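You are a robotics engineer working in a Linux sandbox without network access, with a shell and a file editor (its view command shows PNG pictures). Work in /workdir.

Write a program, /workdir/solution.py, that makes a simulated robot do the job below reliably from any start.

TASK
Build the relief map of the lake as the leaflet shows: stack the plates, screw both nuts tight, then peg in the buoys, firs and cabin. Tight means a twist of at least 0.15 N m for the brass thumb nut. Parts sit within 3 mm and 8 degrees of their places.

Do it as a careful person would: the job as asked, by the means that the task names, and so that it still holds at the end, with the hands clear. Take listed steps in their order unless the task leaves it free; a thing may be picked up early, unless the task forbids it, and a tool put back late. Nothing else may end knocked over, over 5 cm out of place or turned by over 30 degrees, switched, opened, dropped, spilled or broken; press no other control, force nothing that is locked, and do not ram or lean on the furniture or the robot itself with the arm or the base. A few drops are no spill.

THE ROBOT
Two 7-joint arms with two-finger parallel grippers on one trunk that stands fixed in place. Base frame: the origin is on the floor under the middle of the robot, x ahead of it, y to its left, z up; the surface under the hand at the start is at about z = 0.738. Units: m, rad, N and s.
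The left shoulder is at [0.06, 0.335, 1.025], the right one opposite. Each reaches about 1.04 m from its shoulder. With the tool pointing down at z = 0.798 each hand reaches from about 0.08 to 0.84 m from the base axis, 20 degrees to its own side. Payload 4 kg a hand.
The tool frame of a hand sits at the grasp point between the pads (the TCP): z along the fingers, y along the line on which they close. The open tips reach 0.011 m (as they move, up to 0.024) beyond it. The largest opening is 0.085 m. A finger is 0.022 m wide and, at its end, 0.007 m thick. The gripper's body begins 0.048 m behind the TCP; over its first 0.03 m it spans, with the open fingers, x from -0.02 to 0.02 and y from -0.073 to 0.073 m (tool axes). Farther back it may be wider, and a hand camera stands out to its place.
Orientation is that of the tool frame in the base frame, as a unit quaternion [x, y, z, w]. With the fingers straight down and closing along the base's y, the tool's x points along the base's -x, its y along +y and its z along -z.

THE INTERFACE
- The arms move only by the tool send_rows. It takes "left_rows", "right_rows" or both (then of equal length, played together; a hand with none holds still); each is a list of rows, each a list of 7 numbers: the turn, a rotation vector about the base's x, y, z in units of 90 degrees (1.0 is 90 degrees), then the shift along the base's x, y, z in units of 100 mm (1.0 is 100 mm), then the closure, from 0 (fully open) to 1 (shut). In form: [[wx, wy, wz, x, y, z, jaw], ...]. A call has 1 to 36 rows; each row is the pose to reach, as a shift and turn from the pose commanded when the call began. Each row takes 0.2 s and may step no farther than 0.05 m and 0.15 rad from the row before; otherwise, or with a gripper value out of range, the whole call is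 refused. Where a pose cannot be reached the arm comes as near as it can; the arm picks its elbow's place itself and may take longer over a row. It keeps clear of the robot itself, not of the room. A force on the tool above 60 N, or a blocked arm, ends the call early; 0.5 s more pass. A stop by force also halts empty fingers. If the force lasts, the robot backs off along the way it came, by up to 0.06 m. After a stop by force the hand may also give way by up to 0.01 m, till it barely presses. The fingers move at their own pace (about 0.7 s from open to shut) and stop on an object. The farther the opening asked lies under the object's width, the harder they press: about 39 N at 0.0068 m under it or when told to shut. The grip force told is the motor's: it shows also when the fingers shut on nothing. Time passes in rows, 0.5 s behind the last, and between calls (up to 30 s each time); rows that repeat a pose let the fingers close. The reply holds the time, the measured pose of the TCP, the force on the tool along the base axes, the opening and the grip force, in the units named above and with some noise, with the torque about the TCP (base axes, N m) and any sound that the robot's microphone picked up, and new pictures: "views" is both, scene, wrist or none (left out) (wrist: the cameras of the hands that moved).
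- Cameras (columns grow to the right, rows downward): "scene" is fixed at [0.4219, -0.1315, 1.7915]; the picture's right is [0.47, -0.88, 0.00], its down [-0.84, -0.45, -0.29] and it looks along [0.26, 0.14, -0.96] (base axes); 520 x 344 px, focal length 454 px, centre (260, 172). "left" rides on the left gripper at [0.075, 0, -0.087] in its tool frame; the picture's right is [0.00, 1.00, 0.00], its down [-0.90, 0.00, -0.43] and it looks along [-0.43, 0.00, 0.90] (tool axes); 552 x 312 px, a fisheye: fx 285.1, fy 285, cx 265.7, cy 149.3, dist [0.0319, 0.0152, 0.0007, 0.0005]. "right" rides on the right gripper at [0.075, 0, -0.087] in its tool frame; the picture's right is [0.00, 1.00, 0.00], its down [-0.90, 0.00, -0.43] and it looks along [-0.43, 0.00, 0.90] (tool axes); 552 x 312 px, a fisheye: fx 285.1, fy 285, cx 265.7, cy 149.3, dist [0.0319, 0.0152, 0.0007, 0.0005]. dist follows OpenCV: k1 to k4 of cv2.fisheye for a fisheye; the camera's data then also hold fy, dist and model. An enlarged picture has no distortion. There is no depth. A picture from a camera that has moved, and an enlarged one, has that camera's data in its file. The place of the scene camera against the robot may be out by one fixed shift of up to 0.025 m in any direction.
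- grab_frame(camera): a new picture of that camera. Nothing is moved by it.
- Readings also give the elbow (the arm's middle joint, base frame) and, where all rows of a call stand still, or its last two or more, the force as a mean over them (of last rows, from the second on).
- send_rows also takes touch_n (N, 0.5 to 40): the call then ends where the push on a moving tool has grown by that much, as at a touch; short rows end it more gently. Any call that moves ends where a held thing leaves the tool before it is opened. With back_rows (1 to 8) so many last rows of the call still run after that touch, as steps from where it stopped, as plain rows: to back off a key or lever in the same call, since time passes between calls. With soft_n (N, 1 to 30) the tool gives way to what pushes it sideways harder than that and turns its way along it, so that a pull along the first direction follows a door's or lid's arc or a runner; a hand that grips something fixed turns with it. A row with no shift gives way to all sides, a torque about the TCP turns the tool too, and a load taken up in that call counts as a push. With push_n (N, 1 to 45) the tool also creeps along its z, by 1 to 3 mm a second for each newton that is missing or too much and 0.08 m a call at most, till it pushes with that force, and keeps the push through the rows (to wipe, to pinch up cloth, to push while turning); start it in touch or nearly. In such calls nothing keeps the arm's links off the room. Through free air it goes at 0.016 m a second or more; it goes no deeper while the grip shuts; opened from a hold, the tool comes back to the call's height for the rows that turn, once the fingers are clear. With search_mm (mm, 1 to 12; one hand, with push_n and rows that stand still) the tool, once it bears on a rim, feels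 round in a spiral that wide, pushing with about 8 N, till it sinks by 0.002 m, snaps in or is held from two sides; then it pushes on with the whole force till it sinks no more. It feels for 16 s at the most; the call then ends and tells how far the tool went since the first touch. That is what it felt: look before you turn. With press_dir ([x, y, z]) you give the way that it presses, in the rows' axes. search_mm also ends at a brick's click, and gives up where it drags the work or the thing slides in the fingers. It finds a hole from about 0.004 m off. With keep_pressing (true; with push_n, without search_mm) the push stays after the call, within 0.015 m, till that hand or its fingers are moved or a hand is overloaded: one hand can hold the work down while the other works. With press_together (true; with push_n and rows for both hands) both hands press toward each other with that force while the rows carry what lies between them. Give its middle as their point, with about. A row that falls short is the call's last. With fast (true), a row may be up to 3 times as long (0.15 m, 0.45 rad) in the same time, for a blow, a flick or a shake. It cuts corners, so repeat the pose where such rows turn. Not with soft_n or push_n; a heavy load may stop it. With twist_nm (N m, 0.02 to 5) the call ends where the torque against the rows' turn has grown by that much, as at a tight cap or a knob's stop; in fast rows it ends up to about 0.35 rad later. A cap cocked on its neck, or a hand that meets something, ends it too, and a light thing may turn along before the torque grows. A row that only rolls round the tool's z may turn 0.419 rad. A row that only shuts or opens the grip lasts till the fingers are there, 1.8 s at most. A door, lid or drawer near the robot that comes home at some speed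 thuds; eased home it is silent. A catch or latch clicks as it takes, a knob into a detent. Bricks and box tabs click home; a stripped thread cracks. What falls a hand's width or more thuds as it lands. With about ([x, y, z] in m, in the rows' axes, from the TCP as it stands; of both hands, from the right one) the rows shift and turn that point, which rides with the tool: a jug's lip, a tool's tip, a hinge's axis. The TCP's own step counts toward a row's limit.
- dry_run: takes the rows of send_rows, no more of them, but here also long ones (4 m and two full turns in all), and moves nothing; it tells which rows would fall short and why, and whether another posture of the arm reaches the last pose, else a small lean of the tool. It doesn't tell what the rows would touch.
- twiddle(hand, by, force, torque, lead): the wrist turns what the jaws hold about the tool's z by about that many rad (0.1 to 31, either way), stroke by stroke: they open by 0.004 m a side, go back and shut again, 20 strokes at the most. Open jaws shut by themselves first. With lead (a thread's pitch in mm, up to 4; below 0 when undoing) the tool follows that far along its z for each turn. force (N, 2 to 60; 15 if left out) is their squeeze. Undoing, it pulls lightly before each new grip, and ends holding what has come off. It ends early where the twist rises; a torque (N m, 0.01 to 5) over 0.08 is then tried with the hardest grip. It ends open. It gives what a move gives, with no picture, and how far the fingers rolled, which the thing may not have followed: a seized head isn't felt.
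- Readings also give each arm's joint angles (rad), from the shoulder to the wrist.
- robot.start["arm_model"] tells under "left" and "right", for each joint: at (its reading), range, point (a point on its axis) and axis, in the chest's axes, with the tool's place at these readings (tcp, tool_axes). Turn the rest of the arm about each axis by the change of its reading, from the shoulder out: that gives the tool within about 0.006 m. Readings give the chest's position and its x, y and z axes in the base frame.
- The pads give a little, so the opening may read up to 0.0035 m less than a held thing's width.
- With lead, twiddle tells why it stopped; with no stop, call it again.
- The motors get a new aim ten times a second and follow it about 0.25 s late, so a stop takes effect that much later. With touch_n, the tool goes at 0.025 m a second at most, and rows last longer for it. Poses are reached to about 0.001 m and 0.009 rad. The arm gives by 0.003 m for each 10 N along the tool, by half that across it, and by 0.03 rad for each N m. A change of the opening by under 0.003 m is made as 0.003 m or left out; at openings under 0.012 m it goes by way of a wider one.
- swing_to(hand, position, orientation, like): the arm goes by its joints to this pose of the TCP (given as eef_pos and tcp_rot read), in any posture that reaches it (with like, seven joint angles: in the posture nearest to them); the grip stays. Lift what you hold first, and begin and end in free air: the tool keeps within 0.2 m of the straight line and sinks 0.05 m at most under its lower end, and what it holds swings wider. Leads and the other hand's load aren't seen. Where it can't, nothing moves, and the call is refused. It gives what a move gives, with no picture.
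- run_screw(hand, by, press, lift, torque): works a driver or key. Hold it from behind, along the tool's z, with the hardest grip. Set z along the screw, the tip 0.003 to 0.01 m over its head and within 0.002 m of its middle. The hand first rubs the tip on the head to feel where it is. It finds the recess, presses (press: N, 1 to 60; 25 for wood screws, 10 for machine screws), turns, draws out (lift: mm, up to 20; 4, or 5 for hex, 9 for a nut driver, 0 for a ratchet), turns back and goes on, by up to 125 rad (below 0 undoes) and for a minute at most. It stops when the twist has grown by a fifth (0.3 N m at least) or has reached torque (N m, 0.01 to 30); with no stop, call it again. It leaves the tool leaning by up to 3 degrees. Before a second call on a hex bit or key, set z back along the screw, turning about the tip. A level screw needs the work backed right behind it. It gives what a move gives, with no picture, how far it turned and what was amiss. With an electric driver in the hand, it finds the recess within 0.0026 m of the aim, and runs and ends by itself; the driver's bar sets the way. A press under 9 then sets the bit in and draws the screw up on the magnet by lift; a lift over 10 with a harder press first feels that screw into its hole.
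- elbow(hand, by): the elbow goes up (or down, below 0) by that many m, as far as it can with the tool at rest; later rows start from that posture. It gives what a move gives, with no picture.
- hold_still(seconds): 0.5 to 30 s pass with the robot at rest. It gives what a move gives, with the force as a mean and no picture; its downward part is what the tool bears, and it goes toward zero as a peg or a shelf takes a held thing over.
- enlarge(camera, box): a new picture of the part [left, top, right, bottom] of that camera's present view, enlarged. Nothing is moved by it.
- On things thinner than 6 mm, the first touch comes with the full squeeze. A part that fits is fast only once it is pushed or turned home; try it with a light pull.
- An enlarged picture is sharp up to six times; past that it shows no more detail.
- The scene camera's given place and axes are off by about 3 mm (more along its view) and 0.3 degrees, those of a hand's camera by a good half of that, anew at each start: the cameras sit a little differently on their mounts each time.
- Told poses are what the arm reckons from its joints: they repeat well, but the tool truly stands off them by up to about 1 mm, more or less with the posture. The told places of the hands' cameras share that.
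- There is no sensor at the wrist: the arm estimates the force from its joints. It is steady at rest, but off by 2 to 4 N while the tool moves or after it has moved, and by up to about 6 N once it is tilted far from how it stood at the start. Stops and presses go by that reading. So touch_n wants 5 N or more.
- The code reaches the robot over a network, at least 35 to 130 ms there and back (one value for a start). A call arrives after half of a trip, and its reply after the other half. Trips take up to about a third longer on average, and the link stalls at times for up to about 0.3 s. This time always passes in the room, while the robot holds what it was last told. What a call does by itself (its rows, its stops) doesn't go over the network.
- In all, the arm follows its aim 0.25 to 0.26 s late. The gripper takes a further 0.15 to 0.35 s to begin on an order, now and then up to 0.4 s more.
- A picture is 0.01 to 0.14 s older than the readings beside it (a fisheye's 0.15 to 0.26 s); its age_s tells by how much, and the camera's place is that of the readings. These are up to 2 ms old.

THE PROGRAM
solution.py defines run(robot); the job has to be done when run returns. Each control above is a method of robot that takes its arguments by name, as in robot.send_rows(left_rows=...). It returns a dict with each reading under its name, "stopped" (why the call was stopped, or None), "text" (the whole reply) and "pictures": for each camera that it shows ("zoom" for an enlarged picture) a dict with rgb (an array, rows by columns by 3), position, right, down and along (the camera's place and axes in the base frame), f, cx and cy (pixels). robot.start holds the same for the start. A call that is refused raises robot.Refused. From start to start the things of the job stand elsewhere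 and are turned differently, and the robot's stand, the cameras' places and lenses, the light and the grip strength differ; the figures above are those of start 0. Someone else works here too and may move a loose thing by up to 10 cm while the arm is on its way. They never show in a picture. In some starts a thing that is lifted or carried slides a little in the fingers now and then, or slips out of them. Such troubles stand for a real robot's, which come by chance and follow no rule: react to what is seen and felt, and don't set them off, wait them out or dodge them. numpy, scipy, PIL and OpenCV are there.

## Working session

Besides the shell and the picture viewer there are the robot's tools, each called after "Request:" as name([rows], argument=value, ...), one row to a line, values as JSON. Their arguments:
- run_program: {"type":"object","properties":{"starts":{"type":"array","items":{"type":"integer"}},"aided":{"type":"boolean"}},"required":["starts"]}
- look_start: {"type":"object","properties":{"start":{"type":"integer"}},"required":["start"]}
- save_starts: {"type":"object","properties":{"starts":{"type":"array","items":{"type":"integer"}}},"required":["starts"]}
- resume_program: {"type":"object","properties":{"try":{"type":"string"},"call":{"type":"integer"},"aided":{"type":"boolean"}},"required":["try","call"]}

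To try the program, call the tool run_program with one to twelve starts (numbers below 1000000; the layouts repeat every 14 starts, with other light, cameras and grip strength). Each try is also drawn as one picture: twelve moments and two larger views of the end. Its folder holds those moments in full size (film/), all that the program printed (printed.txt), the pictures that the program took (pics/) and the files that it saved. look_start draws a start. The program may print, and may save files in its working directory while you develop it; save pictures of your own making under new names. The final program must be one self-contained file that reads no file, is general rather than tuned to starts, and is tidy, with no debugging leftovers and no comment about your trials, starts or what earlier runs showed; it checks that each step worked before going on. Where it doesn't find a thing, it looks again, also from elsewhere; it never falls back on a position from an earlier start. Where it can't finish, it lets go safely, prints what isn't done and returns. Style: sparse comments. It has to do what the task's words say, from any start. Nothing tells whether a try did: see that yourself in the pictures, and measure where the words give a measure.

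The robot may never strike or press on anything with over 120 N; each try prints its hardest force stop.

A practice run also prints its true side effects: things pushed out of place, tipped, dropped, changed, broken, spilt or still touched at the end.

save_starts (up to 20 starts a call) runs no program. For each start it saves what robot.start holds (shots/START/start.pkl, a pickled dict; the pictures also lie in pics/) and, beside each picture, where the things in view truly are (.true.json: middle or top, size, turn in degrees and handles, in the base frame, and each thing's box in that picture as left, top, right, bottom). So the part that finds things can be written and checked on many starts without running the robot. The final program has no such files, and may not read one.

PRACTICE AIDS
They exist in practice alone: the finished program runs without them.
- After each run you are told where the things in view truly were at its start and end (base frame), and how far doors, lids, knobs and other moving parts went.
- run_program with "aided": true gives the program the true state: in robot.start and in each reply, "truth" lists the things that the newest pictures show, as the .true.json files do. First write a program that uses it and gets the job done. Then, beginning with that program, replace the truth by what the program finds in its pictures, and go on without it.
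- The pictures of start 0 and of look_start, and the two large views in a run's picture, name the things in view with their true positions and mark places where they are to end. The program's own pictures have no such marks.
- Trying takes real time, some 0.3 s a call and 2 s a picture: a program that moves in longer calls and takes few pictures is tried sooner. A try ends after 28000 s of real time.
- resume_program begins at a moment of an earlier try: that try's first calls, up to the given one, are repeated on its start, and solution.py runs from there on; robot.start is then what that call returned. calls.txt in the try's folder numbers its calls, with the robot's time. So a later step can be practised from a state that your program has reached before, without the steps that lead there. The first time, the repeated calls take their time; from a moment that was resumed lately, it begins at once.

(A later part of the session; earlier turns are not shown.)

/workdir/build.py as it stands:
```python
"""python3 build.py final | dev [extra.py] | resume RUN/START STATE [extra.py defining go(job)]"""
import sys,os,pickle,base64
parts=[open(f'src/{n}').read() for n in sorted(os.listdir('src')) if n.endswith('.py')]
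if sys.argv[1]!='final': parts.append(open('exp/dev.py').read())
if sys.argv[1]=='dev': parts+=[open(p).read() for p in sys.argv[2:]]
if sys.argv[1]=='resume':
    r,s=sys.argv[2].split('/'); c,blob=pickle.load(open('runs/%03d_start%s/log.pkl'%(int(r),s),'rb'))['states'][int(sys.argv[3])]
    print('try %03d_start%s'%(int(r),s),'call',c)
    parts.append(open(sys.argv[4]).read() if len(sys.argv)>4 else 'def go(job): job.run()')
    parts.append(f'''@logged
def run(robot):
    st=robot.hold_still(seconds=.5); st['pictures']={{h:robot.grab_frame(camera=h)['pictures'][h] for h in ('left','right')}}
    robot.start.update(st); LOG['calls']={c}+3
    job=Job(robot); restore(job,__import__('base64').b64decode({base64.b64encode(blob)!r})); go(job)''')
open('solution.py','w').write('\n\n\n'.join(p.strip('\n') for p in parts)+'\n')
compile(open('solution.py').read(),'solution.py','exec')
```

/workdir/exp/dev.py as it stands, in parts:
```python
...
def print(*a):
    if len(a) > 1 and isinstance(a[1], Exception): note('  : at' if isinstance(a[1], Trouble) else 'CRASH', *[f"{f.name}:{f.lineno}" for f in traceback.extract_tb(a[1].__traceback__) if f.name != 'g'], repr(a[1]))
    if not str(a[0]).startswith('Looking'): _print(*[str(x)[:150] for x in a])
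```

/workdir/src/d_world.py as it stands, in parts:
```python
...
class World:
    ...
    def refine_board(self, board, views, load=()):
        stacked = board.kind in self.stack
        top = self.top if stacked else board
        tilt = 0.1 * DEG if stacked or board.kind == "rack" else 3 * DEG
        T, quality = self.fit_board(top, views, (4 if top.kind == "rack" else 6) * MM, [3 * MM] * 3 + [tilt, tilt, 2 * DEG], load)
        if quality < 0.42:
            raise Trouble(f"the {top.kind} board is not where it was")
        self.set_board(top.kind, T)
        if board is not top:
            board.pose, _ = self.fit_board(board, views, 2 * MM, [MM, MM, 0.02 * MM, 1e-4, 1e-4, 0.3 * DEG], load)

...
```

```bash
cd /workdir && cat exp/dev.py; cat t.sh n.sh; grep -h "fit" runs/019_start29/notes.txt | head -5
```

```text
import pickle, time, traceback, sys
np.set_printoptions(suppress=True, linewidth=220)
LOG = {'views': [], 'fits': [], 'n': 0, 'calls': 0, 'txt': [], 'states': []}
def note(*a):
    LOG['txt'].append(f"#{LOG['calls']} " + ' '.join(str(x) for x in a))
def mm(v): return np.round(np.array(v) / MM, 1).tolist()
def dpose(A, B): return f"d{mm(A[:3,3]-B[:3,3])} r{np.round(rotvec(A[:3,:3]@B[:3,:3].T)/DEG,1).tolist()}"
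CAP = 3300
class Cap(BaseException): pass
_call = Arm.call
def call(self, control, **k):
    LOG['calls'] += 1
    r = _call(self, control, **k)
    LOG.setdefault('t0', r.get('time') or 0)
    if (r.get('time') or 0) > LOG['t0'] + CAP: raise Cap('time cap')
    h = self.side
    if control == 'enlarge':
        r['pictures']['zoom']['n'] = LOG['n']; LOG['n'] += 1
    else:
        rows = k.get(h + '_rows')
        note('  .', h[0], control if not rows else f'rows{len(rows)}', {a: b for a, b in k.items() if isinstance(b, (int, float))} or '', 't', r.get('time'),
             mm(self.pose[:3, 3]), 'F', r.get(h + '_wrist_force'), 'T', r.get(h + '_ft_torque'), 'w', round(self.opening / MM, 1), r.get(h + '_grasp_force'), r['stopped'] or '')
        dj = self.joints - self.postures(self.pose[None])[0]
        if abs(dj).max() > .9 or control == 'swing_to': note('  . JOINTS', self.joints.round(1).tolist(), dj.round(1).tolist())
        snd = {a: b for a, b in r.items() if 'sound' in a or 'heard' in a or 'thud' in str(b)[:200]}
        if snd: note('SOUND', str(snd)[:150])
        if control == 'twiddle' or r['stopped'] or 'push_n' in k: note('  . TEXT', r['text'][:r['text'].find('time:')][:500], {a: b for a, b in r.items() if a not in self.robot.start})
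    return r
Arm.call = call
_init = View.__init__
def init(self, picture, *a):
    _init(self, picture, *a)
    self.id = len(LOG['views'])
    LOG['views'].append(({k: v for k, v in picture.items() if k != 'rgb'}, a, LOG['calls']))
View.__init__ = init
_fit = fit
def fit(shape, guess, views, *a, **k):
    T, q = _fit(shape, guess, views, *a, **k)
    name = next((n for n, s in SHAPES.items() if s is shape), 'pads')
    by = sys._getframe(1).f_code.co_name
    if by != 'explain':
        note('  : fit', len(LOG['fits']), by, name, [v.id for v in views], f'q{q:.2f}', dpose(T, guess))
        LOG['fits'].append((name, guess, T, [v.id for v in views], a, k))
    return T, q
fit = fit
def desc(x):
    if isinstance(x, Thing): return f"{x.kind}@{np.round(x.pose[:3,3]/MM).astype(int).tolist()}" + ('' if x.upright else f'tilt{tilt_of(x.pose)/DEG:.0f}')
    if isinstance(x, Plan):
        G = x.target.in_world()[x.choice or 0] @ inverse(x.grip.hold)
        o = lambda T: f"h{heading_of(T)/DEG:.0f} l{np.arctan2(T[2,0],-T[2,2])/DEG:.0f}"
        return f"[{x.arm.side} c{x.cost:.1f} g{x.grip.cost:.1f} w{x.grip.width/MM:.0f} {o(x.source)} -> {x.target.board.kind if x.target.board else 'table'} {np.round(G[:2,3]/MM).astype(int).tolist()} {o(G)}]"
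    if isinstance(x, (list, tuple)): return '(' + ','.join(desc(y) for y in x) + ')'
    if isinstance(x, float): return f'{x:.4f}'
    return str(x) if isinstance(x, (str, bool, int, np.bool_)) else ''
def trace(cls, name, before=False, state=False):
    if not hasattr(cls, name): return
    f = getattr(cls, name)
    def g(self, *a, **k):
        if before: note(name.upper(), *map(desc, a))
        t = time.process_time()
        r = f(self, *a, **k)
        if not before: note(' ' + name, *map(desc, a), '=', desc(r), f'{time.process_time()-t:.0f}s')
        if state:
            note('  : state', len(LOG['states']))
            LOG['states'].append((LOG['calls'], __import__('zlib').compress(pickle.dumps(dict(
                w={k: v for k, v in vars(self.world).items() if k not in ('boards', 'loose', 'fitted')},
                boards={k: v.pose for k, v in self.world.boards.items()}, loose=[(p.kind, p.pose) for p in self.world.loose],
                fitted={k: (p.kind, p.pose) for k, p in self.world.fitted.items()}, tight=self.tight, wound=self.wound,
                arms=[{k: getattr(a, k) for k in ('told_mount', 'mount', 'balance', 'aim', 'jaw')} | {'lens': {k: v for k, v in a.lens.items() if k != 'rgb'}} for a in self.arms])))))
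        if name == 'survey': note(' world', round(self.world.table, 4), *map(desc, list(self.world.boards.values()) + self.world.loose))
        return r
    setattr(cls, name, g)
for n in ('stack', 'clear_away', 'screw', 'peg', 'take', 'recover'): trace(Job, n, before=True, state=n != 'take')
trace(Job, 'survey', state=True)
for n in ('plan',): trace(Job, n)
trace(Arm, 'press'); trace(Arm, 'roll'); trace(Job, 'haul', before=True); trace(World, 'refine_part')
_tinit = Trouble.__init__
def tinit(self, *a): _tinit(self, *a); note('TROUBLE', *a)
Trouble.__init__ = tinit
def restore(job, blob):
    S = pickle.loads(__import__('zlib').decompress(blob)); w = job.world; vars(w).update(S['w'])
    w.boards = {k: Thing(k, T) for k, T in S['boards'].items()}; w.loose = [Thing(*p) for p in S['loose']]; w.fitted = {k: Thing(*p) for k, p in S['fitted'].items()}
    job.tight = S['tight']; job.wound = S.get('wound', Counter())
    for a, d in zip(job.arms, S['arms']): vars(a).update(d); a.lens['rgb'] = np.zeros((312, 552, 3)); job.calibrated.add(a)
def logged(f):
    def run(robot):
        try: f(robot)
        except (Exception, Cap): print(traceback.format_exc()[-150:]); note(*[f"{f.name}:{f.lineno}" for f in traceback.extract_tb(sys.exc_info()[2])], repr(sys.exc_info()[1]))
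        finally:
            pickle.dump(LOG, open('log.pkl', 'wb')); open('notes.txt', 'w').write('\n'.join(LOG['txt']) + '\n')
    return run
if 'run' in globals(): run = logged(run)
_print = print
def print(*a):
    if len(a) > 1 and isinstance(a[1], Exception): note('  : at' if isinstance(a[1], Trouble) else 'CRASH', *[f"{f.name}:{f.lineno}" for f in traceback.extract_tb(a[1].__traceback__) if f.name != 'g'], repr(a[1]))
    if not str(a[0]).startswith('Looking'): _print(*[str(x)[:150] for x in a])
#!/bin/bash
# t.sh RUN : troubles of each start, in short
for d in $(printf "runs/%03d_start*" $1); do echo "== ${d##*_}: $(awk '$2~/^(STACK|SCREW|PEG)$/{s=tolower($2) $3 $4} $2~/^(TROUBLE|CRASH|SOUND)$/{n=$1;$1="";if($2=="TROUBLE")$2=""; if(s!=o)printf "[%s] ",s; o=s; printf "%s%s; ",n,($0==l?"\"":substr($0,1,110)); l=$0}' $d/notes.txt | sed 's/ the / /g; s/  */ /g')"; done
#!/bin/bash
# n.sh RUN/START [level 0|1|2] [from to]
d=$(printf "runs/%03d_start%s" ${1%/*} ${1#*/})
awk -v l=${2:-0} -v a=${3:-0} -v b=${4:-99999} '{n=substr($1,2)+0; if($1!~/^#/)n=p; p=n; if(n<a||n>b)next; if($2=="."&&l<2)next; if($2==":"&&l<1)next; print}' $d/notes.txt | sed 's/, /,/g; s/  */ /g' | cut -c1-${W:-420}
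#5   : fit 0 calibrate pads [1] q0.88 d[0.8, -0.4, 1.3] r[-0.0, -0.0, -0.0]
#5   : fit 1 calibrate pads [2] q0.88 d[0.0, 0.0, 0.0] r[-0.0, 0.0, -0.0]
#17   : fit 2 calibrate pads [10] q0.76 d[3.5, -0.6, 3.2] r[-0.0, -0.0, -0.0]
#17   : fit 3 calibrate pads [11] q0.78 d[0.0, 0.0, 0.0] r[-0.0, -0.0, -0.0]
#26   : fit 4 search_board purple [12, 13, 14, 15] q1.00 d[1.6, -1.3, -4.4] r[-0.1, 0.2, -1.3]
```

```bash
cd /workdir && python3 - <<'E'
import re,glob,numpy as np
from collections import defaultdict
Q=defaultdict(list)
for f in glob.glob('runs/01[89]_start*/notes.txt'):
    for l in open(f):
        m=re.search(r'#(\d+)\s+: fit \d+ fit_board (\w+) \[(\d+), (\d+)\] q([\d.]+)',l)
        if m: Q[m[2]].append((float(m[5]),f[5:17],m[1]))
for k,v in Q.items():
    v.sort(); print(k,len(v),[x[0] for x in v[:22]], np.median([x[0] for x in v]))
print([ (k,x) for k,v in Q.items() for x in v if .42<=x[0]<.68 and k!='posts'])
E
```

```text
purple 52 [0.0, 0.22, 0.54, 0.84, 0.92, 0.92, 0.93, 0.94, 0.95, 0.95, 0.96, 0.96, 0.96, 0.96, 0.96, 0.96, 0.96, 0.97, 0.97, 0.97, 0.97, 0.97] 0.98
base 22 [0.0, 0.0, 0.0, 0.0, 0.0, 0.0, 0.0, 0.0, 0.0, 0.0, 0.65, 0.66, 0.9, 0.91, 0.94, 1.0, 1.0, 1.0, 1.0, 1.0, 1.0, 1.0] 0.655
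blue 43 [0.8, 0.82, 0.91, 0.95, 0.96, 0.96, 0.96, 0.97, 0.97, 0.97, 0.97, 0.97, 0.97, 0.98, 0.98, 0.98, 0.98, 0.98, 0.98, 0.98, 0.98, 0.99] 0.99
posts 40 [0.0, 0.0, 0.0, 0.0, 0.0, 0.0, 0.0, 0.0, 0.0, 0.0, 0.0, 0.0, 0.0, 0.0, 0.0, 0.0, 0.0, 0.0, 0.0, 0.0, 0.0, 0.0] 0.0
rack 49 [0.93, 0.95, 0.98, 0.98, 0.99, 0.99, 0.99, 1.0, 1.0, 1.0, 1.0, 1.0, 1.0, 1.0, 1.0, 1.0, 1.0, 1.0, 1.0, 1.0, 1.0, 1.0] 1.0
teal 58 [0.14, 0.15, 0.16, 0.16, 0.16, 0.16, 0.9, 0.9, 0.9, 0.91, 0.91, 0.92, 0.92, 0.92, 0.93, 0.93, 0.93, 0.93, 0.94, 0.94, 0.94, 0.95] 0.95
green 193 [0.0, 0.01, 0.01, 0.01, 0.19, 0.4, 0.5, 0.71, 0.83, 0.86, 0.87, 0.88, 0.88, 0.89, 0.89, 0.9, 0.91, 0.91, 0.91, 0.92, 0.92, 0.93] 0.98
[('purple', (0.54, '018_start4/n', '171')), ('base', (0.65, '019_start35/', '62')), ('base', (0.66, '018_start5/n', '79')), ('green', (0.5, '019_start35/', '183'))]
```

```bash
cd /workdir && sed -i 's/if quality < 0.42:/if quality < 0.58:/' src/d_world.py && python3 build.py dev && wc solution.py; free -m | head -2
```

```text
 2010 11630 97070 solution.py
               total        used        free      shared  buff/cache   available
Mem:            3984         349        3495          13         371        3635
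```

Request:
run_program(starts=[42,43,44,45,46,47,48,49,50,52])

```text
start 42: the program ran to its end; ended at 1536 s after 663 calls; force stops 0; side effects: none; picture: runs/021_start42/film.png
truly, at the start (base frame, m): purple contour plate middle [0.766, 0.263, 0.738], turned -93.0 degrees; blue contour plate middle [0.593, -0.233, 0.738], turned -89.0 degrees; teal contour plate middle [0.529, 0.28, 0.738], turned -78.0 degrees; green contour plate middle [0.766, -0.238, 0.738], turned -91.0 degrees; red buoy peg middle [0.827, 0.2, 0.759], turned 18.0 degrees; red buoy peg middle [0.534, -0.228, 0.759], turned 159.0 degrees; yellow buoy peg middle [0.741, -0.25, 0.751], turned -12.0 degrees; yellow buoy peg middle [0.587, -0.306, 0.759], turned 55.0 degrees; white buoy peg middle [0.646, 0.104, 0.751], turned 138.0 degrees; white buoy peg middle [0.608, 0.026, 0.74], turned -106.0 degrees; little fir middle [0.57, 0.324, 0.761], turned -88.0 degrees; little fir middle [0.499, -0.107, 0.753], turned -160.0 degrees; little fir middle [0.674, -0.106, 0.753], turned -1.0 degrees; little cabin middle [0.459, -0.152, 0.748], turned 30.0 degrees; brass thumb nut middle [0.712, -0.397, 0.741], turned -166.0 degrees; brass thumb nut middle [0.642, -0.39, 0.741], turned 160.0 degrees
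truly, at the end (base frame, m): purple contour plate middle [0.739, 0.019, 0.752], turned -90.0 degrees; blue contour plate middle [0.739, 0.019, 0.76], turned -89.0 degrees; teal contour plate middle [0.738, 0.019, 0.768], turned -90.0 degrees; green contour plate middle [0.738, 0.019, 0.776], turned -89.0 degrees; red buoy peg middle [0.546, -0.056, 0.758], turned -13.0 degrees; red buoy peg middle [0.55, 0.116, 0.758], turned -172.0 degrees; yellow buoy peg middle [0.741, -0.25, 0.751], turned -12.0 degrees; yellow buoy peg middle [0.557, -0.016, 0.758], turned 84.0 degrees; white buoy peg middle [0.646, 0.104, 0.751], turned 138.0 degrees; white buoy peg middle [0.608, 0.026, 0.74], turned -106.0 degrees; little fir middle [0.568, 0.025, 0.76], turned -118.0 degrees; little fir middle [0.499, -0.107, 0.753], turned -160.0 degrees; little fir middle [0.674, -0.106, 0.753], turned -1.0 degrees; little cabin middle [0.459, -0.152, 0.748], turned 30.0 degrees; brass thumb nut middle [0.683, 0.104, 0.787], turned 24.0 degrees; brass thumb nut middle [0.642, -0.39, 0.741], turned 160.0 degrees
Not done: tightening a nut, tightening a nut, pegging a white buoy into the purple plate, pegging a red buoy into the blue plate, pegging a yellow buo

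start 43: the program ran to its end; ended at 658 s after 361 calls; force stops 0; side effects: none; picture: runs/021_start43/film.png
truly, at the start (base frame, m): purple contour plate middle [0.773, 0.362, 0.745], turned -94.0 degrees; blue contour plate middle [0.455, -0.16, 0.745], turned 17.0 degrees; teal contour plate middle [0.536, 0.373, 0.745], turned -102.0 degrees; green contour plate middle [0.766, -0.132, 0.745], turned -79.0 degrees; red buoy peg middle [0.827, 0.122, 0.758], turned -87.0 degrees; red buoy peg middle [0.537, 0.364, 0.747], turned -177.0 degrees; yellow buoy peg middle [0.631, 0.316, 0.747], turned -95.0 degrees; yellow buoy peg middle [0.831, -0.205, 0.766], turned -88.0 degrees; white buoy peg middle [0.573, 0.243, 0.747], turned 161.0 degrees; white buoy peg middle [0.581, 0.303, 0.766], turned -172.0 degrees; little fir middle [0.623, 0.109, 0.76], turned -56.0 degrees; little fir middle [0.621, -0.097, 0.76], turned -121.0 degrees; little fir middle [0.633, -0.034, 0.76], turned 80.0 degrees; little cabin middle [0.516, -0.143, 0.762], turned -106.0 degrees; brass thumb nut middle [0.674, -0.325, 0.748], turned -103.0 degrees; brass thumb nut middle [0.617, -0.295, 0.748], turned -115.0 degrees
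truly, at the end (base frame, m): purple contour plate middle [0.723, 0.117, 0.759], turned -92.0 degrees; blue contour plate middle [0.723, 0.117, 0.767], turned -92.0 degrees; teal contour plate middle [0.723, 0.117, 0.775], turned -92.0 degrees; green contour plate middle [0.766, -0.132, 0.745], turned -79.0 degrees; red buoy peg middle [0.827, 0.122, 0.758], turned -87.0 degrees; red buoy peg middle [0.537, 0.364, 0.747], turned -177.0 degrees; yellow buoy peg middle [0.631, 0.316, 0.747], turned -95.0 degrees; yellow buoy peg middle [0.572, -0.001, 0.758], turned -77.0 degrees; white buoy peg middle [0.572, 0.242, 0.747], turned 162.0 degrees; white buoy peg middle [0.542, 0.114, 0.765], turned 167.0 degrees; little fir middle [0.623, 0.109, 0.76], turned -56.0 degrees; little fir middle [0.621, -0.097, 0.76], turned -121.0 degrees; little fir middle [0.633, -0.034, 0.76], turned 80.0 degrees; little cabin middle [0.421, -0.03, 0.754], turned -135.0 degrees; brass thumb nut middle [0.674, -0.325, 0.748], turned -103.0 degrees; brass thumb nut middle [0.617, -0.295, 0.748], turned -115.0 degrees
Not done: stacking the green plate, tightening a nut, tightening a nut, pegging a white buoy into the purple plate, pegging a red buoy into the blue p

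start 44: the program ran to its end; ended at 2696 s after 1113 calls; force stops 0; side effects: none; picture: runs/021_start44/film.png
truly, at the start (base frame, m): purple contour plate middle [0.765, 0.38, 0.749], turned -93.0 degrees; blue contour plate middle [0.558, -0.143, 0.749], turned -62.0 degrees; teal contour plate middle [0.456, 0.39, 0.749], turned -112.0 degrees; green contour plate middle [0.762, -0.125, 0.749], turned -92.0 degrees; red buoy peg middle [0.708, 0.457, 0.77], turned 108.0 degrees; red buoy peg middle [0.616, -0.222, 0.77], turned 72.0 degrees; yellow buoy peg middle [0.77, -0.048, 0.77], turned 60.0 degrees; yellow buoy peg middle [0.624, 0.058, 0.762], turned 148.0 degrees; white buoy peg middle [0.668, 0.261, 0.762], turned -52.0 degrees; white buoy peg middle [0.935, 0.406, 0.762], turned -50.0 degrees; little fir middle [0.672, -0.147, 0.753], turned -55.0 degrees; little fir middle [0.515, 0.033, 0.771], turned -50.0 degrees; little fir middle [0.614, 0.387, 0.764], turned -126.0 degrees; little cabin middle [0.709, 0.343, 0.767], turned -6.0 degrees; brass thumb nut middle [0.668, -0.303, 0.752], turned -89.0 degrees; brass thumb nut middle [0.453, -0.309, 0.752], turned 44.0 degrees
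truly, at the end (base frame, m): purple contour plate middle [0.729, 0.109, 0.763], turned -91.0 degrees; blue contour plate middle [0.729, 0.109, 0.771], turned -91.0 degrees; teal contour plate middle [0.729, 0.109, 0.779], turned -91.0 degrees; green contour plate middle [0.729, 0.108, 0.787], turned -91.0 degrees; red buoy peg middle [0.524, 0.159, 0.769], turned 74.0 degrees; red buoy peg middle [0.562, 0.114, 0.769], turned 99.0 degrees; yellow buoy peg middle [0.518, 0.075, 0.769], turned 86.0 degrees; yellow buoy peg middle [0.624, 0.058, 0.762], turned 148.0 degrees; white buoy peg middle [0.745, 0.127, 0.781], turned -59.0 degrees; white buoy peg middle [0.935, 0.406, 0.762], turned -50.0 degrees; little fir middle [0.33, -0.061, 0.764], turned -114.0 degrees; little fir middle [0.515, 0.033, 0.771], turned -50.0 degrees; little fir middle [0.614, 0.387, 0.764], turned -126.0 degrees; little cabin middle [0.571, 0.33, 0.759], turned 0.0 degrees; brass thumb nut middle [0.782, 0.023, 0.798], turned 76.0 degrees; brass thumb nut middle [0.676, 0.195, 0.798], turned -101.0 degrees
Not done: pegging a white buoy into the purple plate, pegging a red buoy into the blue plate, pegging a yellow buoy into the blue plate, pegging a whi

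start 45: the program ran to its end; ended at 1256 s after 572 calls; force stops 0; side effects: none; picture: runs/021_start45/film.png
truly, at the start (base frame, m): purple contour plate middle [0.803, 0.321, 0.748], turned -110.0 degrees; blue contour plate middle [0.529, -0.215, 0.748], turned -90.0 degrees; teal contour plate middle [0.612, 0.286, 0.748], turned -93.0 degrees; green contour plate middle [0.739, -0.197, 0.748], turned -96.0 degrees; red buoy peg middle [0.46, -0.202, 0.769], turned -173.0 degrees; red buoy peg middle [0.628, -0.133, 0.761], turned -177.0 degrees; yellow buoy peg middle [0.607, 0.267, 0.761], turned 115.0 degrees; yellow buoy peg middle [0.747, 0.316, 0.769], turned 170.0 degrees; white buoy peg middle [0.707, -0.1, 0.769], turned 83.0 degrees; white buoy peg middle [0.712, 0.273, 0.769], turned 126.0 degrees; little fir middle [0.44, 0.207, 0.763], turned 7.0 degrees; little fir middle [0.488, 0.091, 0.763], turned 61.0 degrees; little fir middle [0.475, 0.138, 0.763], turned -10.0 degrees; little cabin middle [0.445, -0.045, 0.758], turned 41.0 degrees; brass thumb nut middle [0.69, -0.385, 0.751], turned 129.0 degrees; brass thumb nut middle [0.57, -0.35, 0.751], turned 92.0 degrees
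truly, at the end (base frame, m): purple contour plate middle [0.748, 0.041, 0.762], turned -93.0 degrees; blue contour plate middle [0.748, 0.041, 0.77], turned -93.0 degrees; teal contour plate middle [0.748, 0.041, 0.778], turned -92.0 degrees; green contour plate middle [0.749, 0.041, 0.786], turned -93.0 degrees; red buoy peg middle [0.566, 0.092, 0.768], turned -146.0 degrees; red buoy peg middle [0.628, -0.133, 0.761], turned -177.0 degrees; yellow buoy peg middle [0.607, 0.267, 0.761], turned 115.0 degrees; yellow buoy peg middle [0.588, -0.044, 0.764], turned 133.0 degrees; white buoy peg middle [0.569, 0.133, 0.768], turned 109.0 degrees; white buoy peg middle [0.58, 0.027, 0.764], turned -38.0 degrees; little fir middle [0.44, 0.207, 0.763], turned 7.0 degrees; little fir middle [0.488, 0.091, 0.763], turned 61.0 degrees; little fir middle [0.475, 0.138, 0.763], turned -10.0 degrees; little cabin middle [0.445, -0.045, 0.758], turned 41.0 degrees; brass thumb nut middle [0.69, -0.385, 0.751], turned 129.0 degrees; brass thumb nut middle [0.698, 0.128, 0.797], turned -90.0 degrees
Not done: tightening a nut, tightening a nut, pegging a white buoy into the purple plate, pegging a red buoy into the blue plate, pegging a yellow buo

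start 46: the program ran to its end; ended at 1121 s after 543 calls; force stops 0; side effects: none; picture: runs/021_start46/film.png
truly, at the start (base frame, m): purple contour plate middle [0.734, 0.444, 0.734], turned -84.0 degrees; blue contour plate middle [0.473, -0.063, 0.734], turned -126.0 degrees; teal contour plate middle [0.505, 0.508, 0.734], turned -44.0 degrees; green contour plate middle [0.732, -0.077, 0.734], turned -81.0 degrees; red buoy peg middle [0.754, 0.373, 0.755], turned -109.0 degrees; red buoy peg middle [0.794, 0.394, 0.755], turned -23.0 degrees; yellow buoy peg middle [0.463, 0.453, 0.755], turned -94.0 degrees; yellow buoy peg middle [0.485, 0.139, 0.747], turned -176.0 degrees; white buoy peg middle [0.431, 0.079, 0.747], turned -151.0 degrees; white buoy peg middle [0.535, 0.418, 0.755], turned -172.0 degrees; little fir middle [0.458, -0.103, 0.757], turned -32.0 degrees; little fir middle [0.766, 0.074, 0.749], turned -93.0 degrees; little fir middle [0.655, -0.215, 0.749], turned -158.0 degrees; little cabin middle [0.425, 0.236, 0.744], turned 149.0 degrees; brass thumb nut middle [0.823, -0.227, 0.737], turned 133.0 degrees; brass thumb nut middle [0.754, -0.225, 0.737], turned 91.0 degrees
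truly, at the end (base frame, m): purple contour plate middle [0.726, 0.217, 0.748], turned -85.0 degrees; blue contour plate middle [0.726, 0.217, 0.756], turned -85.0 degrees; teal contour plate middle [0.725, 0.217, 0.764], turned -85.0 degrees; green contour plate middle [0.725, 0.217, 0.772], turned -85.0 degrees; red buoy peg middle [0.537, 0.243, 0.754], turned -120.0 degrees; red buoy peg middle [0.548, 0.117, 0.754], turned -47.0 degrees; yellow buoy peg middle [0.533, 0.284, 0.754], turned -122.0 degrees; yellow buoy peg middle [0.485, 0.139, 0.747], turned -176.0 degrees; white buoy peg middle [0.431, 0.079, 0.747], turned -151.0 degrees; white buoy peg middle [0.583, 0.205, 0.754], turned 162.0 degrees; little fir middle [0.59, 0.121, 0.756], turned -14.0 degrees; little fir middle [0.766, 0.074, 0.749], turned -93.0 degrees; little fir middle [0.655, -0.215, 0.749], turned -158.0 degrees; little cabin middle [0.425, 0.236, 0.744], turned 149.0 degrees; brass thumb nut middle [0.823, -0.227, 0.737], turned 133.0 degrees; brass thumb nut middle [0.664, 0.298, 0.783], turned -52.0 degrees
Not done: tightening a nut, tightening a nut, pegging a white buoy into the purple plate, pegging a red buoy into the blue plate, pegging a yellow buo

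start 47: the program ran to its end; ended at 1291 s after 614 calls; force stops 0; side effects: none; picture: runs/021_start47/film.png
truly, at the start (base frame, m): purple contour plate middle [0.75, 0.365, 0.734], turned -93.0 degrees; blue contour plate middle [0.527, -0.169, 0.734], turned -63.0 degrees; teal contour plate middle [0.527, 0.376, 0.734], turned 90.0 degrees; green contour plate middle [0.723, -0.135, 0.734], turned -92.0 degrees; red buoy peg middle [0.539, 0.226, 0.747], turned -149.0 degrees; red buoy peg middle [0.648, 0.356, 0.747], turned 106.0 degrees; yellow buoy peg middle [0.493, -0.139, 0.755], turned 57.0 degrees; yellow buoy peg middle [0.795, -0.062, 0.755], turned -50.0 degrees; white buoy peg middle [0.834, -0.067, 0.747], turned -160.0 degrees; white buoy peg middle [0.727, -0.035, 0.755], turned -7.0 degrees; little fir middle [0.64, 0.463, 0.749], turned 128.0 degrees; little fir middle [0.511, -0.218, 0.757], turned -15.0 degrees; little fir middle [0.711, 0.372, 0.757], turned 137.0 degrees; little cabin middle [0.72, 0.31, 0.752], turned -123.0 degrees; brass thumb nut middle [0.758, -0.3, 0.737], turned 140.0 degrees; brass thumb nut middle [0.558, -0.327, 0.737], turned -85.0 degrees
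truly, at the end (base frame, m): purple contour plate middle [0.712, 0.09, 0.748], turned -88.0 degrees; blue contour plate middle [0.712, 0.09, 0.756], turned -88.0 degrees; teal contour plate middle [0.712, 0.091, 0.764], turned -88.0 degrees; green contour plate middle [0.712, 0.09, 0.772], turned -88.0 degrees; red buoy peg middle [0.539, 0.226, 0.747], turned -149.0 degrees; red buoy peg middle [0.648, 0.356, 0.747], turned 106.0 degrees; yellow buoy peg middle [0.569, 0.046, 0.754], turned 74.0 degrees; yellow buoy peg middle [0.567, 0.171, 0.754], turned -19.0 degrees; white buoy peg middle [0.834, -0.067, 0.747], turned -160.0 degrees; white buoy peg middle [0.295, 0.147, 0.736], turned -12.0 degrees; little fir middle [0.64, 0.463, 0.749], turned 128.0 degrees; little fir middle [0.57, 0.003, 0.756], turned 2.0 degrees; little fir middle [0.526, 0.087, 0.756], turned 108.0 degrees; little cabin middle [0.329, -0.121, 0.744], turned -150.0 degrees; brass thumb nut middle [0.758, -0.3, 0.737], turned 140.0 degrees; brass thumb nut middle [0.654, 0.173, 0.783], turned 99.0 degrees
Not done: tightening a nut, tightening a nut, pegging a white buoy into the purple plate, pegging a red buoy into the blue plate, pegging a yellow buo

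start 48: the program ran to its end; ended at 377 s after 214 calls; force stops 0; side effects: none; picture: runs/021_start48/film.png
truly, at the start (base frame, m): purple contour plate middle [0.773, 0.389, 0.746], turned -87.0 degrees; blue contour plate middle [0.565, -0.111, 0.746], turned -89.0 degrees; teal contour plate middle [0.556, 0.382, 0.746], turned -87.0 degrees; green contour plate middle [0.735, -0.117, 0.746], turned -87.0 degrees; red buoy peg middle [0.601, 0.473, 0.767], turned 18.0 degrees; red buoy peg middle [0.766, 0.257, 0.759], turned -115.0 degrees; yellow buoy peg middle [0.74, 0.006, 0.759], turned -58.0 degrees; yellow buoy peg middle [0.393, 0.254, 0.759], turned 37.0 degrees; white buoy peg middle [0.709, -0.292, 0.759], turned -178.0 degrees; white buoy peg middle [0.662, 0.418, 0.759], turned 147.0 degrees; little fir middle [0.82, 0.033, 0.761], turned -69.0 degrees; little fir middle [0.455, -0.201, 0.749], turned 116.0 degrees; little fir middle [0.623, -0.244, 0.761], turned 88.0 degrees; little cabin middle [0.751, 0.47, 0.763], turned 166.0 degrees; brass thumb nut middle [0.845, -0.176, 0.749], turned 101.0 degrees; brass thumb nut middle [0.712, -0.334, 0.749], turned 112.0 degrees
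truly, at the end (base frame, m): purple contour plate middle [0.733, 0.141, 0.778], turned -96.0 degrees; blue contour plate middle [0.565, -0.111, 0.746], turned -89.0 degrees; teal contour plate middle [0.556, 0.382, 0.746], turned -87.0 degrees; green contour plate middle [0.735, -0.117, 0.746], turned -87.0 degrees; red buoy peg middle [0.601, 0.473, 0.767], turned 18.0 degrees; red buoy peg middle [0.766, 0.257, 0.759], turned -115.0 degrees; yellow buoy peg middle [0.74, 0.006, 0.759], turned -58.0 degrees; yellow buoy peg middle [0.393, 0.254, 0.759], turned 37.0 degrees; white buoy peg middle [0.709, -0.292, 0.759], turned -178.0 degrees; white buoy peg middle [0.662, 0.418, 0.759], turned 147.0 degrees; little fir middle [0.82, 0.033, 0.761], turned -69.0 degrees; little fir middle [0.455, -0.201, 0.749], turned 116.0 degrees; little fir middle [0.623, -0.244, 0.761], turned 88.0 degrees; little cabin middle [0.39, 0.029, 0.755], turned 134.0 degrees; brass thumb nut middle [0.845, -0.176, 0.749], turned 101.0 degrees; brass thumb nut middle [0.712, -0.334, 0.749], turned 112.0 degrees
Not done: stacking the purple plate, stacking the blue plate, stacking the teal plate, stacking the green plate, tightening a nut, tightening a nut, p

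start 49: the program ran to its end; ended at 2190 s after 955 calls; force stops 0; side effects: none; picture: runs/021_start49/film.png
truly, at the start (base frame, m): purple contour plate middle [0.763, 0.337, 0.738], turned -87.0 degrees; blue contour plate middle [0.569, -0.178, 0.738], turned -88.0 degrees; teal contour plate middle [0.597, 0.315, 0.738], turned -86.0 degrees; green contour plate middle [0.76, -0.185, 0.738], turned -87.0 degrees; red buoy peg middle [0.607, -0.159, 0.759], turned 41.0 degrees; red buoy peg middle [0.597, 0.3, 0.751], turned -143.0 degrees; yellow buoy peg middle [0.504, 0.166, 0.751], turned -7.0 degrees; yellow buoy peg middle [0.655, -0.053, 0.751], turned 89.0 degrees; white buoy peg middle [0.662, 0.084, 0.751], turned 34.0 degrees; white buoy peg middle [0.547, -0.119, 0.759], turned -15.0 degrees; little fir middle [0.821, 0.278, 0.761], turned -11.0 degrees; little fir middle [0.452, -0.133, 0.753], turned -1.0 degrees; little fir middle [0.419, 0.041, 0.753], turned -46.0 degrees; little cabin middle [0.509, 0.124, 0.748], turned -163.0 degrees; brass thumb nut middle [0.882, -0.229, 0.741], turned 104.0 degrees; brass thumb nut middle [0.62, -0.316, 0.741], turned -17.0 degrees
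truly, at the end (base frame, m): purple contour plate middle [0.754, 0.079, 0.752], turned -88.0 degrees; blue contour plate middle [0.754, 0.079, 0.76], turned -88.0 degrees; teal contour plate middle [0.754, 0.079, 0.768], turned -88.0 degrees; green contour plate middle [0.754, 0.079, 0.776], turned -88.0 degrees; red buoy peg middle [0.747, 0.117, 0.774], turned 31.0 degrees; red buoy peg middle [0.789, 0.046, 0.782], turned 160.0 degrees; yellow buoy peg middle [0.793, 0.116, 0.782], turned 10.0 degrees; yellow buoy peg middle [0.749, 0.024, 0.774], turned 92.0 degrees; white buoy peg middle [0.763, 0.095, 0.766], turned 52.0 degrees; white buoy peg middle [0.729, 0.024, 0.782], turned 18.0 degrees; little fir middle [0.726, 0.168, 0.792], turned -23.0 degrees; little fir middle [0.815, 0.028, 0.792], turned 3.0 degrees; little fir middle [0.808, 0.168, 0.792], turned 30.0 degrees; little cabin middle [0.701, -0.005, 0.787], turned -88.0 degrees; brass thumb nut middle [0.696, 0.161, 0.787], turned -114.0 degrees; brass thumb nut middle [0.812, -0.005, 0.787], turned 133.0 degrees
The map is built.

start 50: the program ran to its end; ended at 1218 s after 586 calls; force stops 0; side effects: none; picture: runs/021_start50/film.png
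truly, at the start (base frame, m): purple contour plate middle [0.761, 0.3, 0.737], turned -95.0 degrees; blue contour plate middle [0.558, -0.206, 0.737], turned 81.0 degrees; teal contour plate middle [0.499, 0.336, 0.737], turned -151.0 degrees; green contour plate middle [0.743, -0.207, 0.737], turned -88.0 degrees; red buoy peg middle [0.812, 0.284, 0.758], turned -107.0 degrees; red buoy peg middle [0.69, 0.175, 0.75], turned 9.0 degrees; yellow buoy peg middle [0.822, 0.227, 0.758], turned -146.0 degrees; yellow buoy peg middle [0.584, 0.189, 0.75], turned 55.0 degrees; white buoy peg middle [0.756, -0.207, 0.75], turned 125.0 degrees; white buoy peg middle [0.469, 0.195, 0.75], turned -18.0 degrees; little fir middle [0.594, -0.077, 0.752], turned -17.0 degrees; little fir middle [0.598, -0.19, 0.76], turned 120.0 degrees; little fir middle [0.666, 0.284, 0.752], turned -104.0 degrees; little cabin middle [0.398, -0.04, 0.746], turned 92.0 degrees; brass thumb nut middle [0.612, -0.344, 0.74], turned -110.0 degrees; brass thumb nut middle [0.686, -0.404, 0.74], turned -119.0 degrees
truly, at the end (base frame, m): purple contour plate middle [0.72, 0.034, 0.751], turned -93.0 degrees; blue contour plate middle [0.72, 0.034, 0.759], turned -93.0 degrees; teal contour plate middle [0.72, 0.034, 0.767], turned -93.0 degrees; green contour plate middle [0.72, 0.034, 0.775], turned -93.0 degrees; red buoy peg middle [0.575, -0.001, 0.757], turned -140.0 degrees; red buoy peg middle [0.69, 0.175, 0.75], turned 9.0 degrees; yellow buoy peg middle [0.573, -0.043, 0.757], turned -163.0 degrees; yellow buoy peg middle [0.584, 0.189, 0.75], turned 55.0 degrees; white buoy peg middle [0.756, -0.207, 0.75], turned 125.0 degrees; white buoy peg middle [0.469, 0.195, 0.75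], turned -18.0 degrees; little fir middle [0.594, -0.077, 0.752], turned -17.0 degrees; little fir middle [0.539, 0.126, 0.759], turned 147.0 degrees; little fir middle [0.535, 0.042, 0.759], turned -135.0 degrees; little cabin middle [0.398, -0.04, 0.746], turned 92.0 degrees; brass thumb nut middle [0.612, -0.344, 0.74], turned -110.0 degrees; brass thumb nut middle [0.669, 0.122, 0.786], turned 85.0 degrees
Not done: tightening a nut, tightening a nut, pegging a white buoy into the purple plate, pegging a red buoy into the blue plate, pegging a yellow buo

start 52: the program ran to its end; ended at 1132 s after 548 calls; force stops 0; side effects: none; picture: runs/021_start52/film.png
truly, at the start (base frame, m): purple contour plate middle [0.786, 0.292, 0.749], turned -88.0 degrees; blue contour plate middle [0.572, -0.25, 0.749], turned -93.0 degrees; teal contour plate middle [0.585, 0.283, 0.749], turned -116.0 degrees; green contour plate middle [0.787, -0.286, 0.749], turned -175.0 degrees; red buoy peg middle [0.795, 0.377, 0.77], turned -16.0 degrees; red buoy peg middle [0.851, 0.047, 0.762], turned 127.0 degrees; yellow buoy peg middle [0.685, 0.256, 0.762], turned -35.0 degrees; yellow buoy peg middle [0.616, 0.259, 0.77], turned 60.0 degrees; white buoy peg middle [0.65, -0.057, 0.762], turned -148.0 degrees; white buoy peg middle [0.46, 0.245, 0.762], turned -169.0 degrees; little fir middle [0.67, 0.303, 0.772], turned 90.0 degrees; little fir middle [0.604, -0.345, 0.772], turned 180.0 degrees; little fir middle [0.464, 0.101, 0.764], turned 156.0 degrees; little cabin middle [0.661, -0.192, 0.757], turned 170.0 degrees; brass thumb nut middle [0.689, -0.453, 0.752], turned 113.0 degrees; brass thumb nut middle [0.555, -0.396, 0.752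], turned -102.0 degrees
truly, at the end (base frame, m): purple contour plate middle [0.747, 0.031, 0.763], turned -91.0 degrees; blue contour plate middle [0.747, 0.03, 0.771], turned -91.0 degrees; teal contour plate middle [0.748, 0.03, 0.779], turned -91.0 degrees; green contour plate middle [0.748, 0.029, 0.787], turned -91.0 degrees; red buoy peg middle [0.601, -0.006, 0.769], turned -48.0 degrees; yellow buoy peg middle [0.685, 0.256, 0.762], turned -35.0 degrees; yellow buoy peg middle [0.556, 0.166, 0.751], turned 112.0 degrees; white buoy peg middle [0.65, -0.057, 0.762], turned -148.0 degrees; white buoy peg middle [0.46, 0.245, 0.762], turned -169.0 degrees; little fir middle [0.561, 0.038, 0.771], turned 57.0 degrees; little fir middle [0.599, -0.048, 0.771], turned -153.0 degrees; little fir middle [0.464, 0.101, 0.764], turned 156.0 degrees; little cabin middle [0.663, -0.193, 0.757], turned 179.0 degrees; brass thumb nut middle [0.689, -0.453, 0.752], turned 113.0 degrees; brass thumb nut middle [0.693, 0.116, 0.798], turned 91.0 degrees
Not done: tightening a nut, tightening a nut, pegging a white buoy into the purple plate, pegging a red buoy into the blue plate, pegging a yellow buo
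```

```bash
cd /workdir; ./t.sh 21
```

```text
== start42: [screw(-85,-55)] #350 fingers missed nut; #436"; #466"; #545"; #589"; #640"; 
== start43: [stackgreen] #223 yellow buoy does not go in; #251 green plate is out of reach; #273"; #295"; #317"; #339"; 
== start44: [stackgreen] #257 green plate has slid too far; [screw(-85,-55)] #467 fingers missed nut; #497"; #527"; #557"; [screw(85,55)] #806"; [peg(white,purple,(-15.4000,8.8000))] #921 white buoy does not sit in its hole; #954 white buoy has moved; #988"; #1022"; #1056"; #1090"; 
== start45: [stackpurple] #36 left hand did not arrive: stopped in row 10 (left hand): held thing left tool; commanded pos; #73 left hand did not arrive: stopped in row 5 (left hand): held thing left tool; commanded pose; [screw(-85,-55)] #378 fingers missed nut; #408"; #445"; #482"; #512"; #549"; 
== start46: [screw(-85,-55)] #335 fingers missed nut; #372"; #402"; #432"; #483"; #520"; 
== start47: [screw(-85,-55)] #380 fingers missed nut; #410"; #440"; #484"; #534"; #571"; 
== start48: [stackpurple] #51 purple board is not where it was; #88 left hand did not arrive: stopped in row 12 (left hand): held thing left tool; commanded pos; #114 base board is not where it was; #140"; #166"; #192"; 
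== start49: 
== start50: [stackgreen] #215 green plate has slid too far; [screw(-85,-55)] #399 fingers missed nut; #429"; #466"; #496"; #533"; #563"; 
== start52: [stackteal] #140 left hand did not arrive: stopped in row 7 (left hand): held thing left tool; commanded pose; [screw(-85,-55)] #333 fingers missed nut; #370"; #435"; #465"; #495"; #525"; 
```

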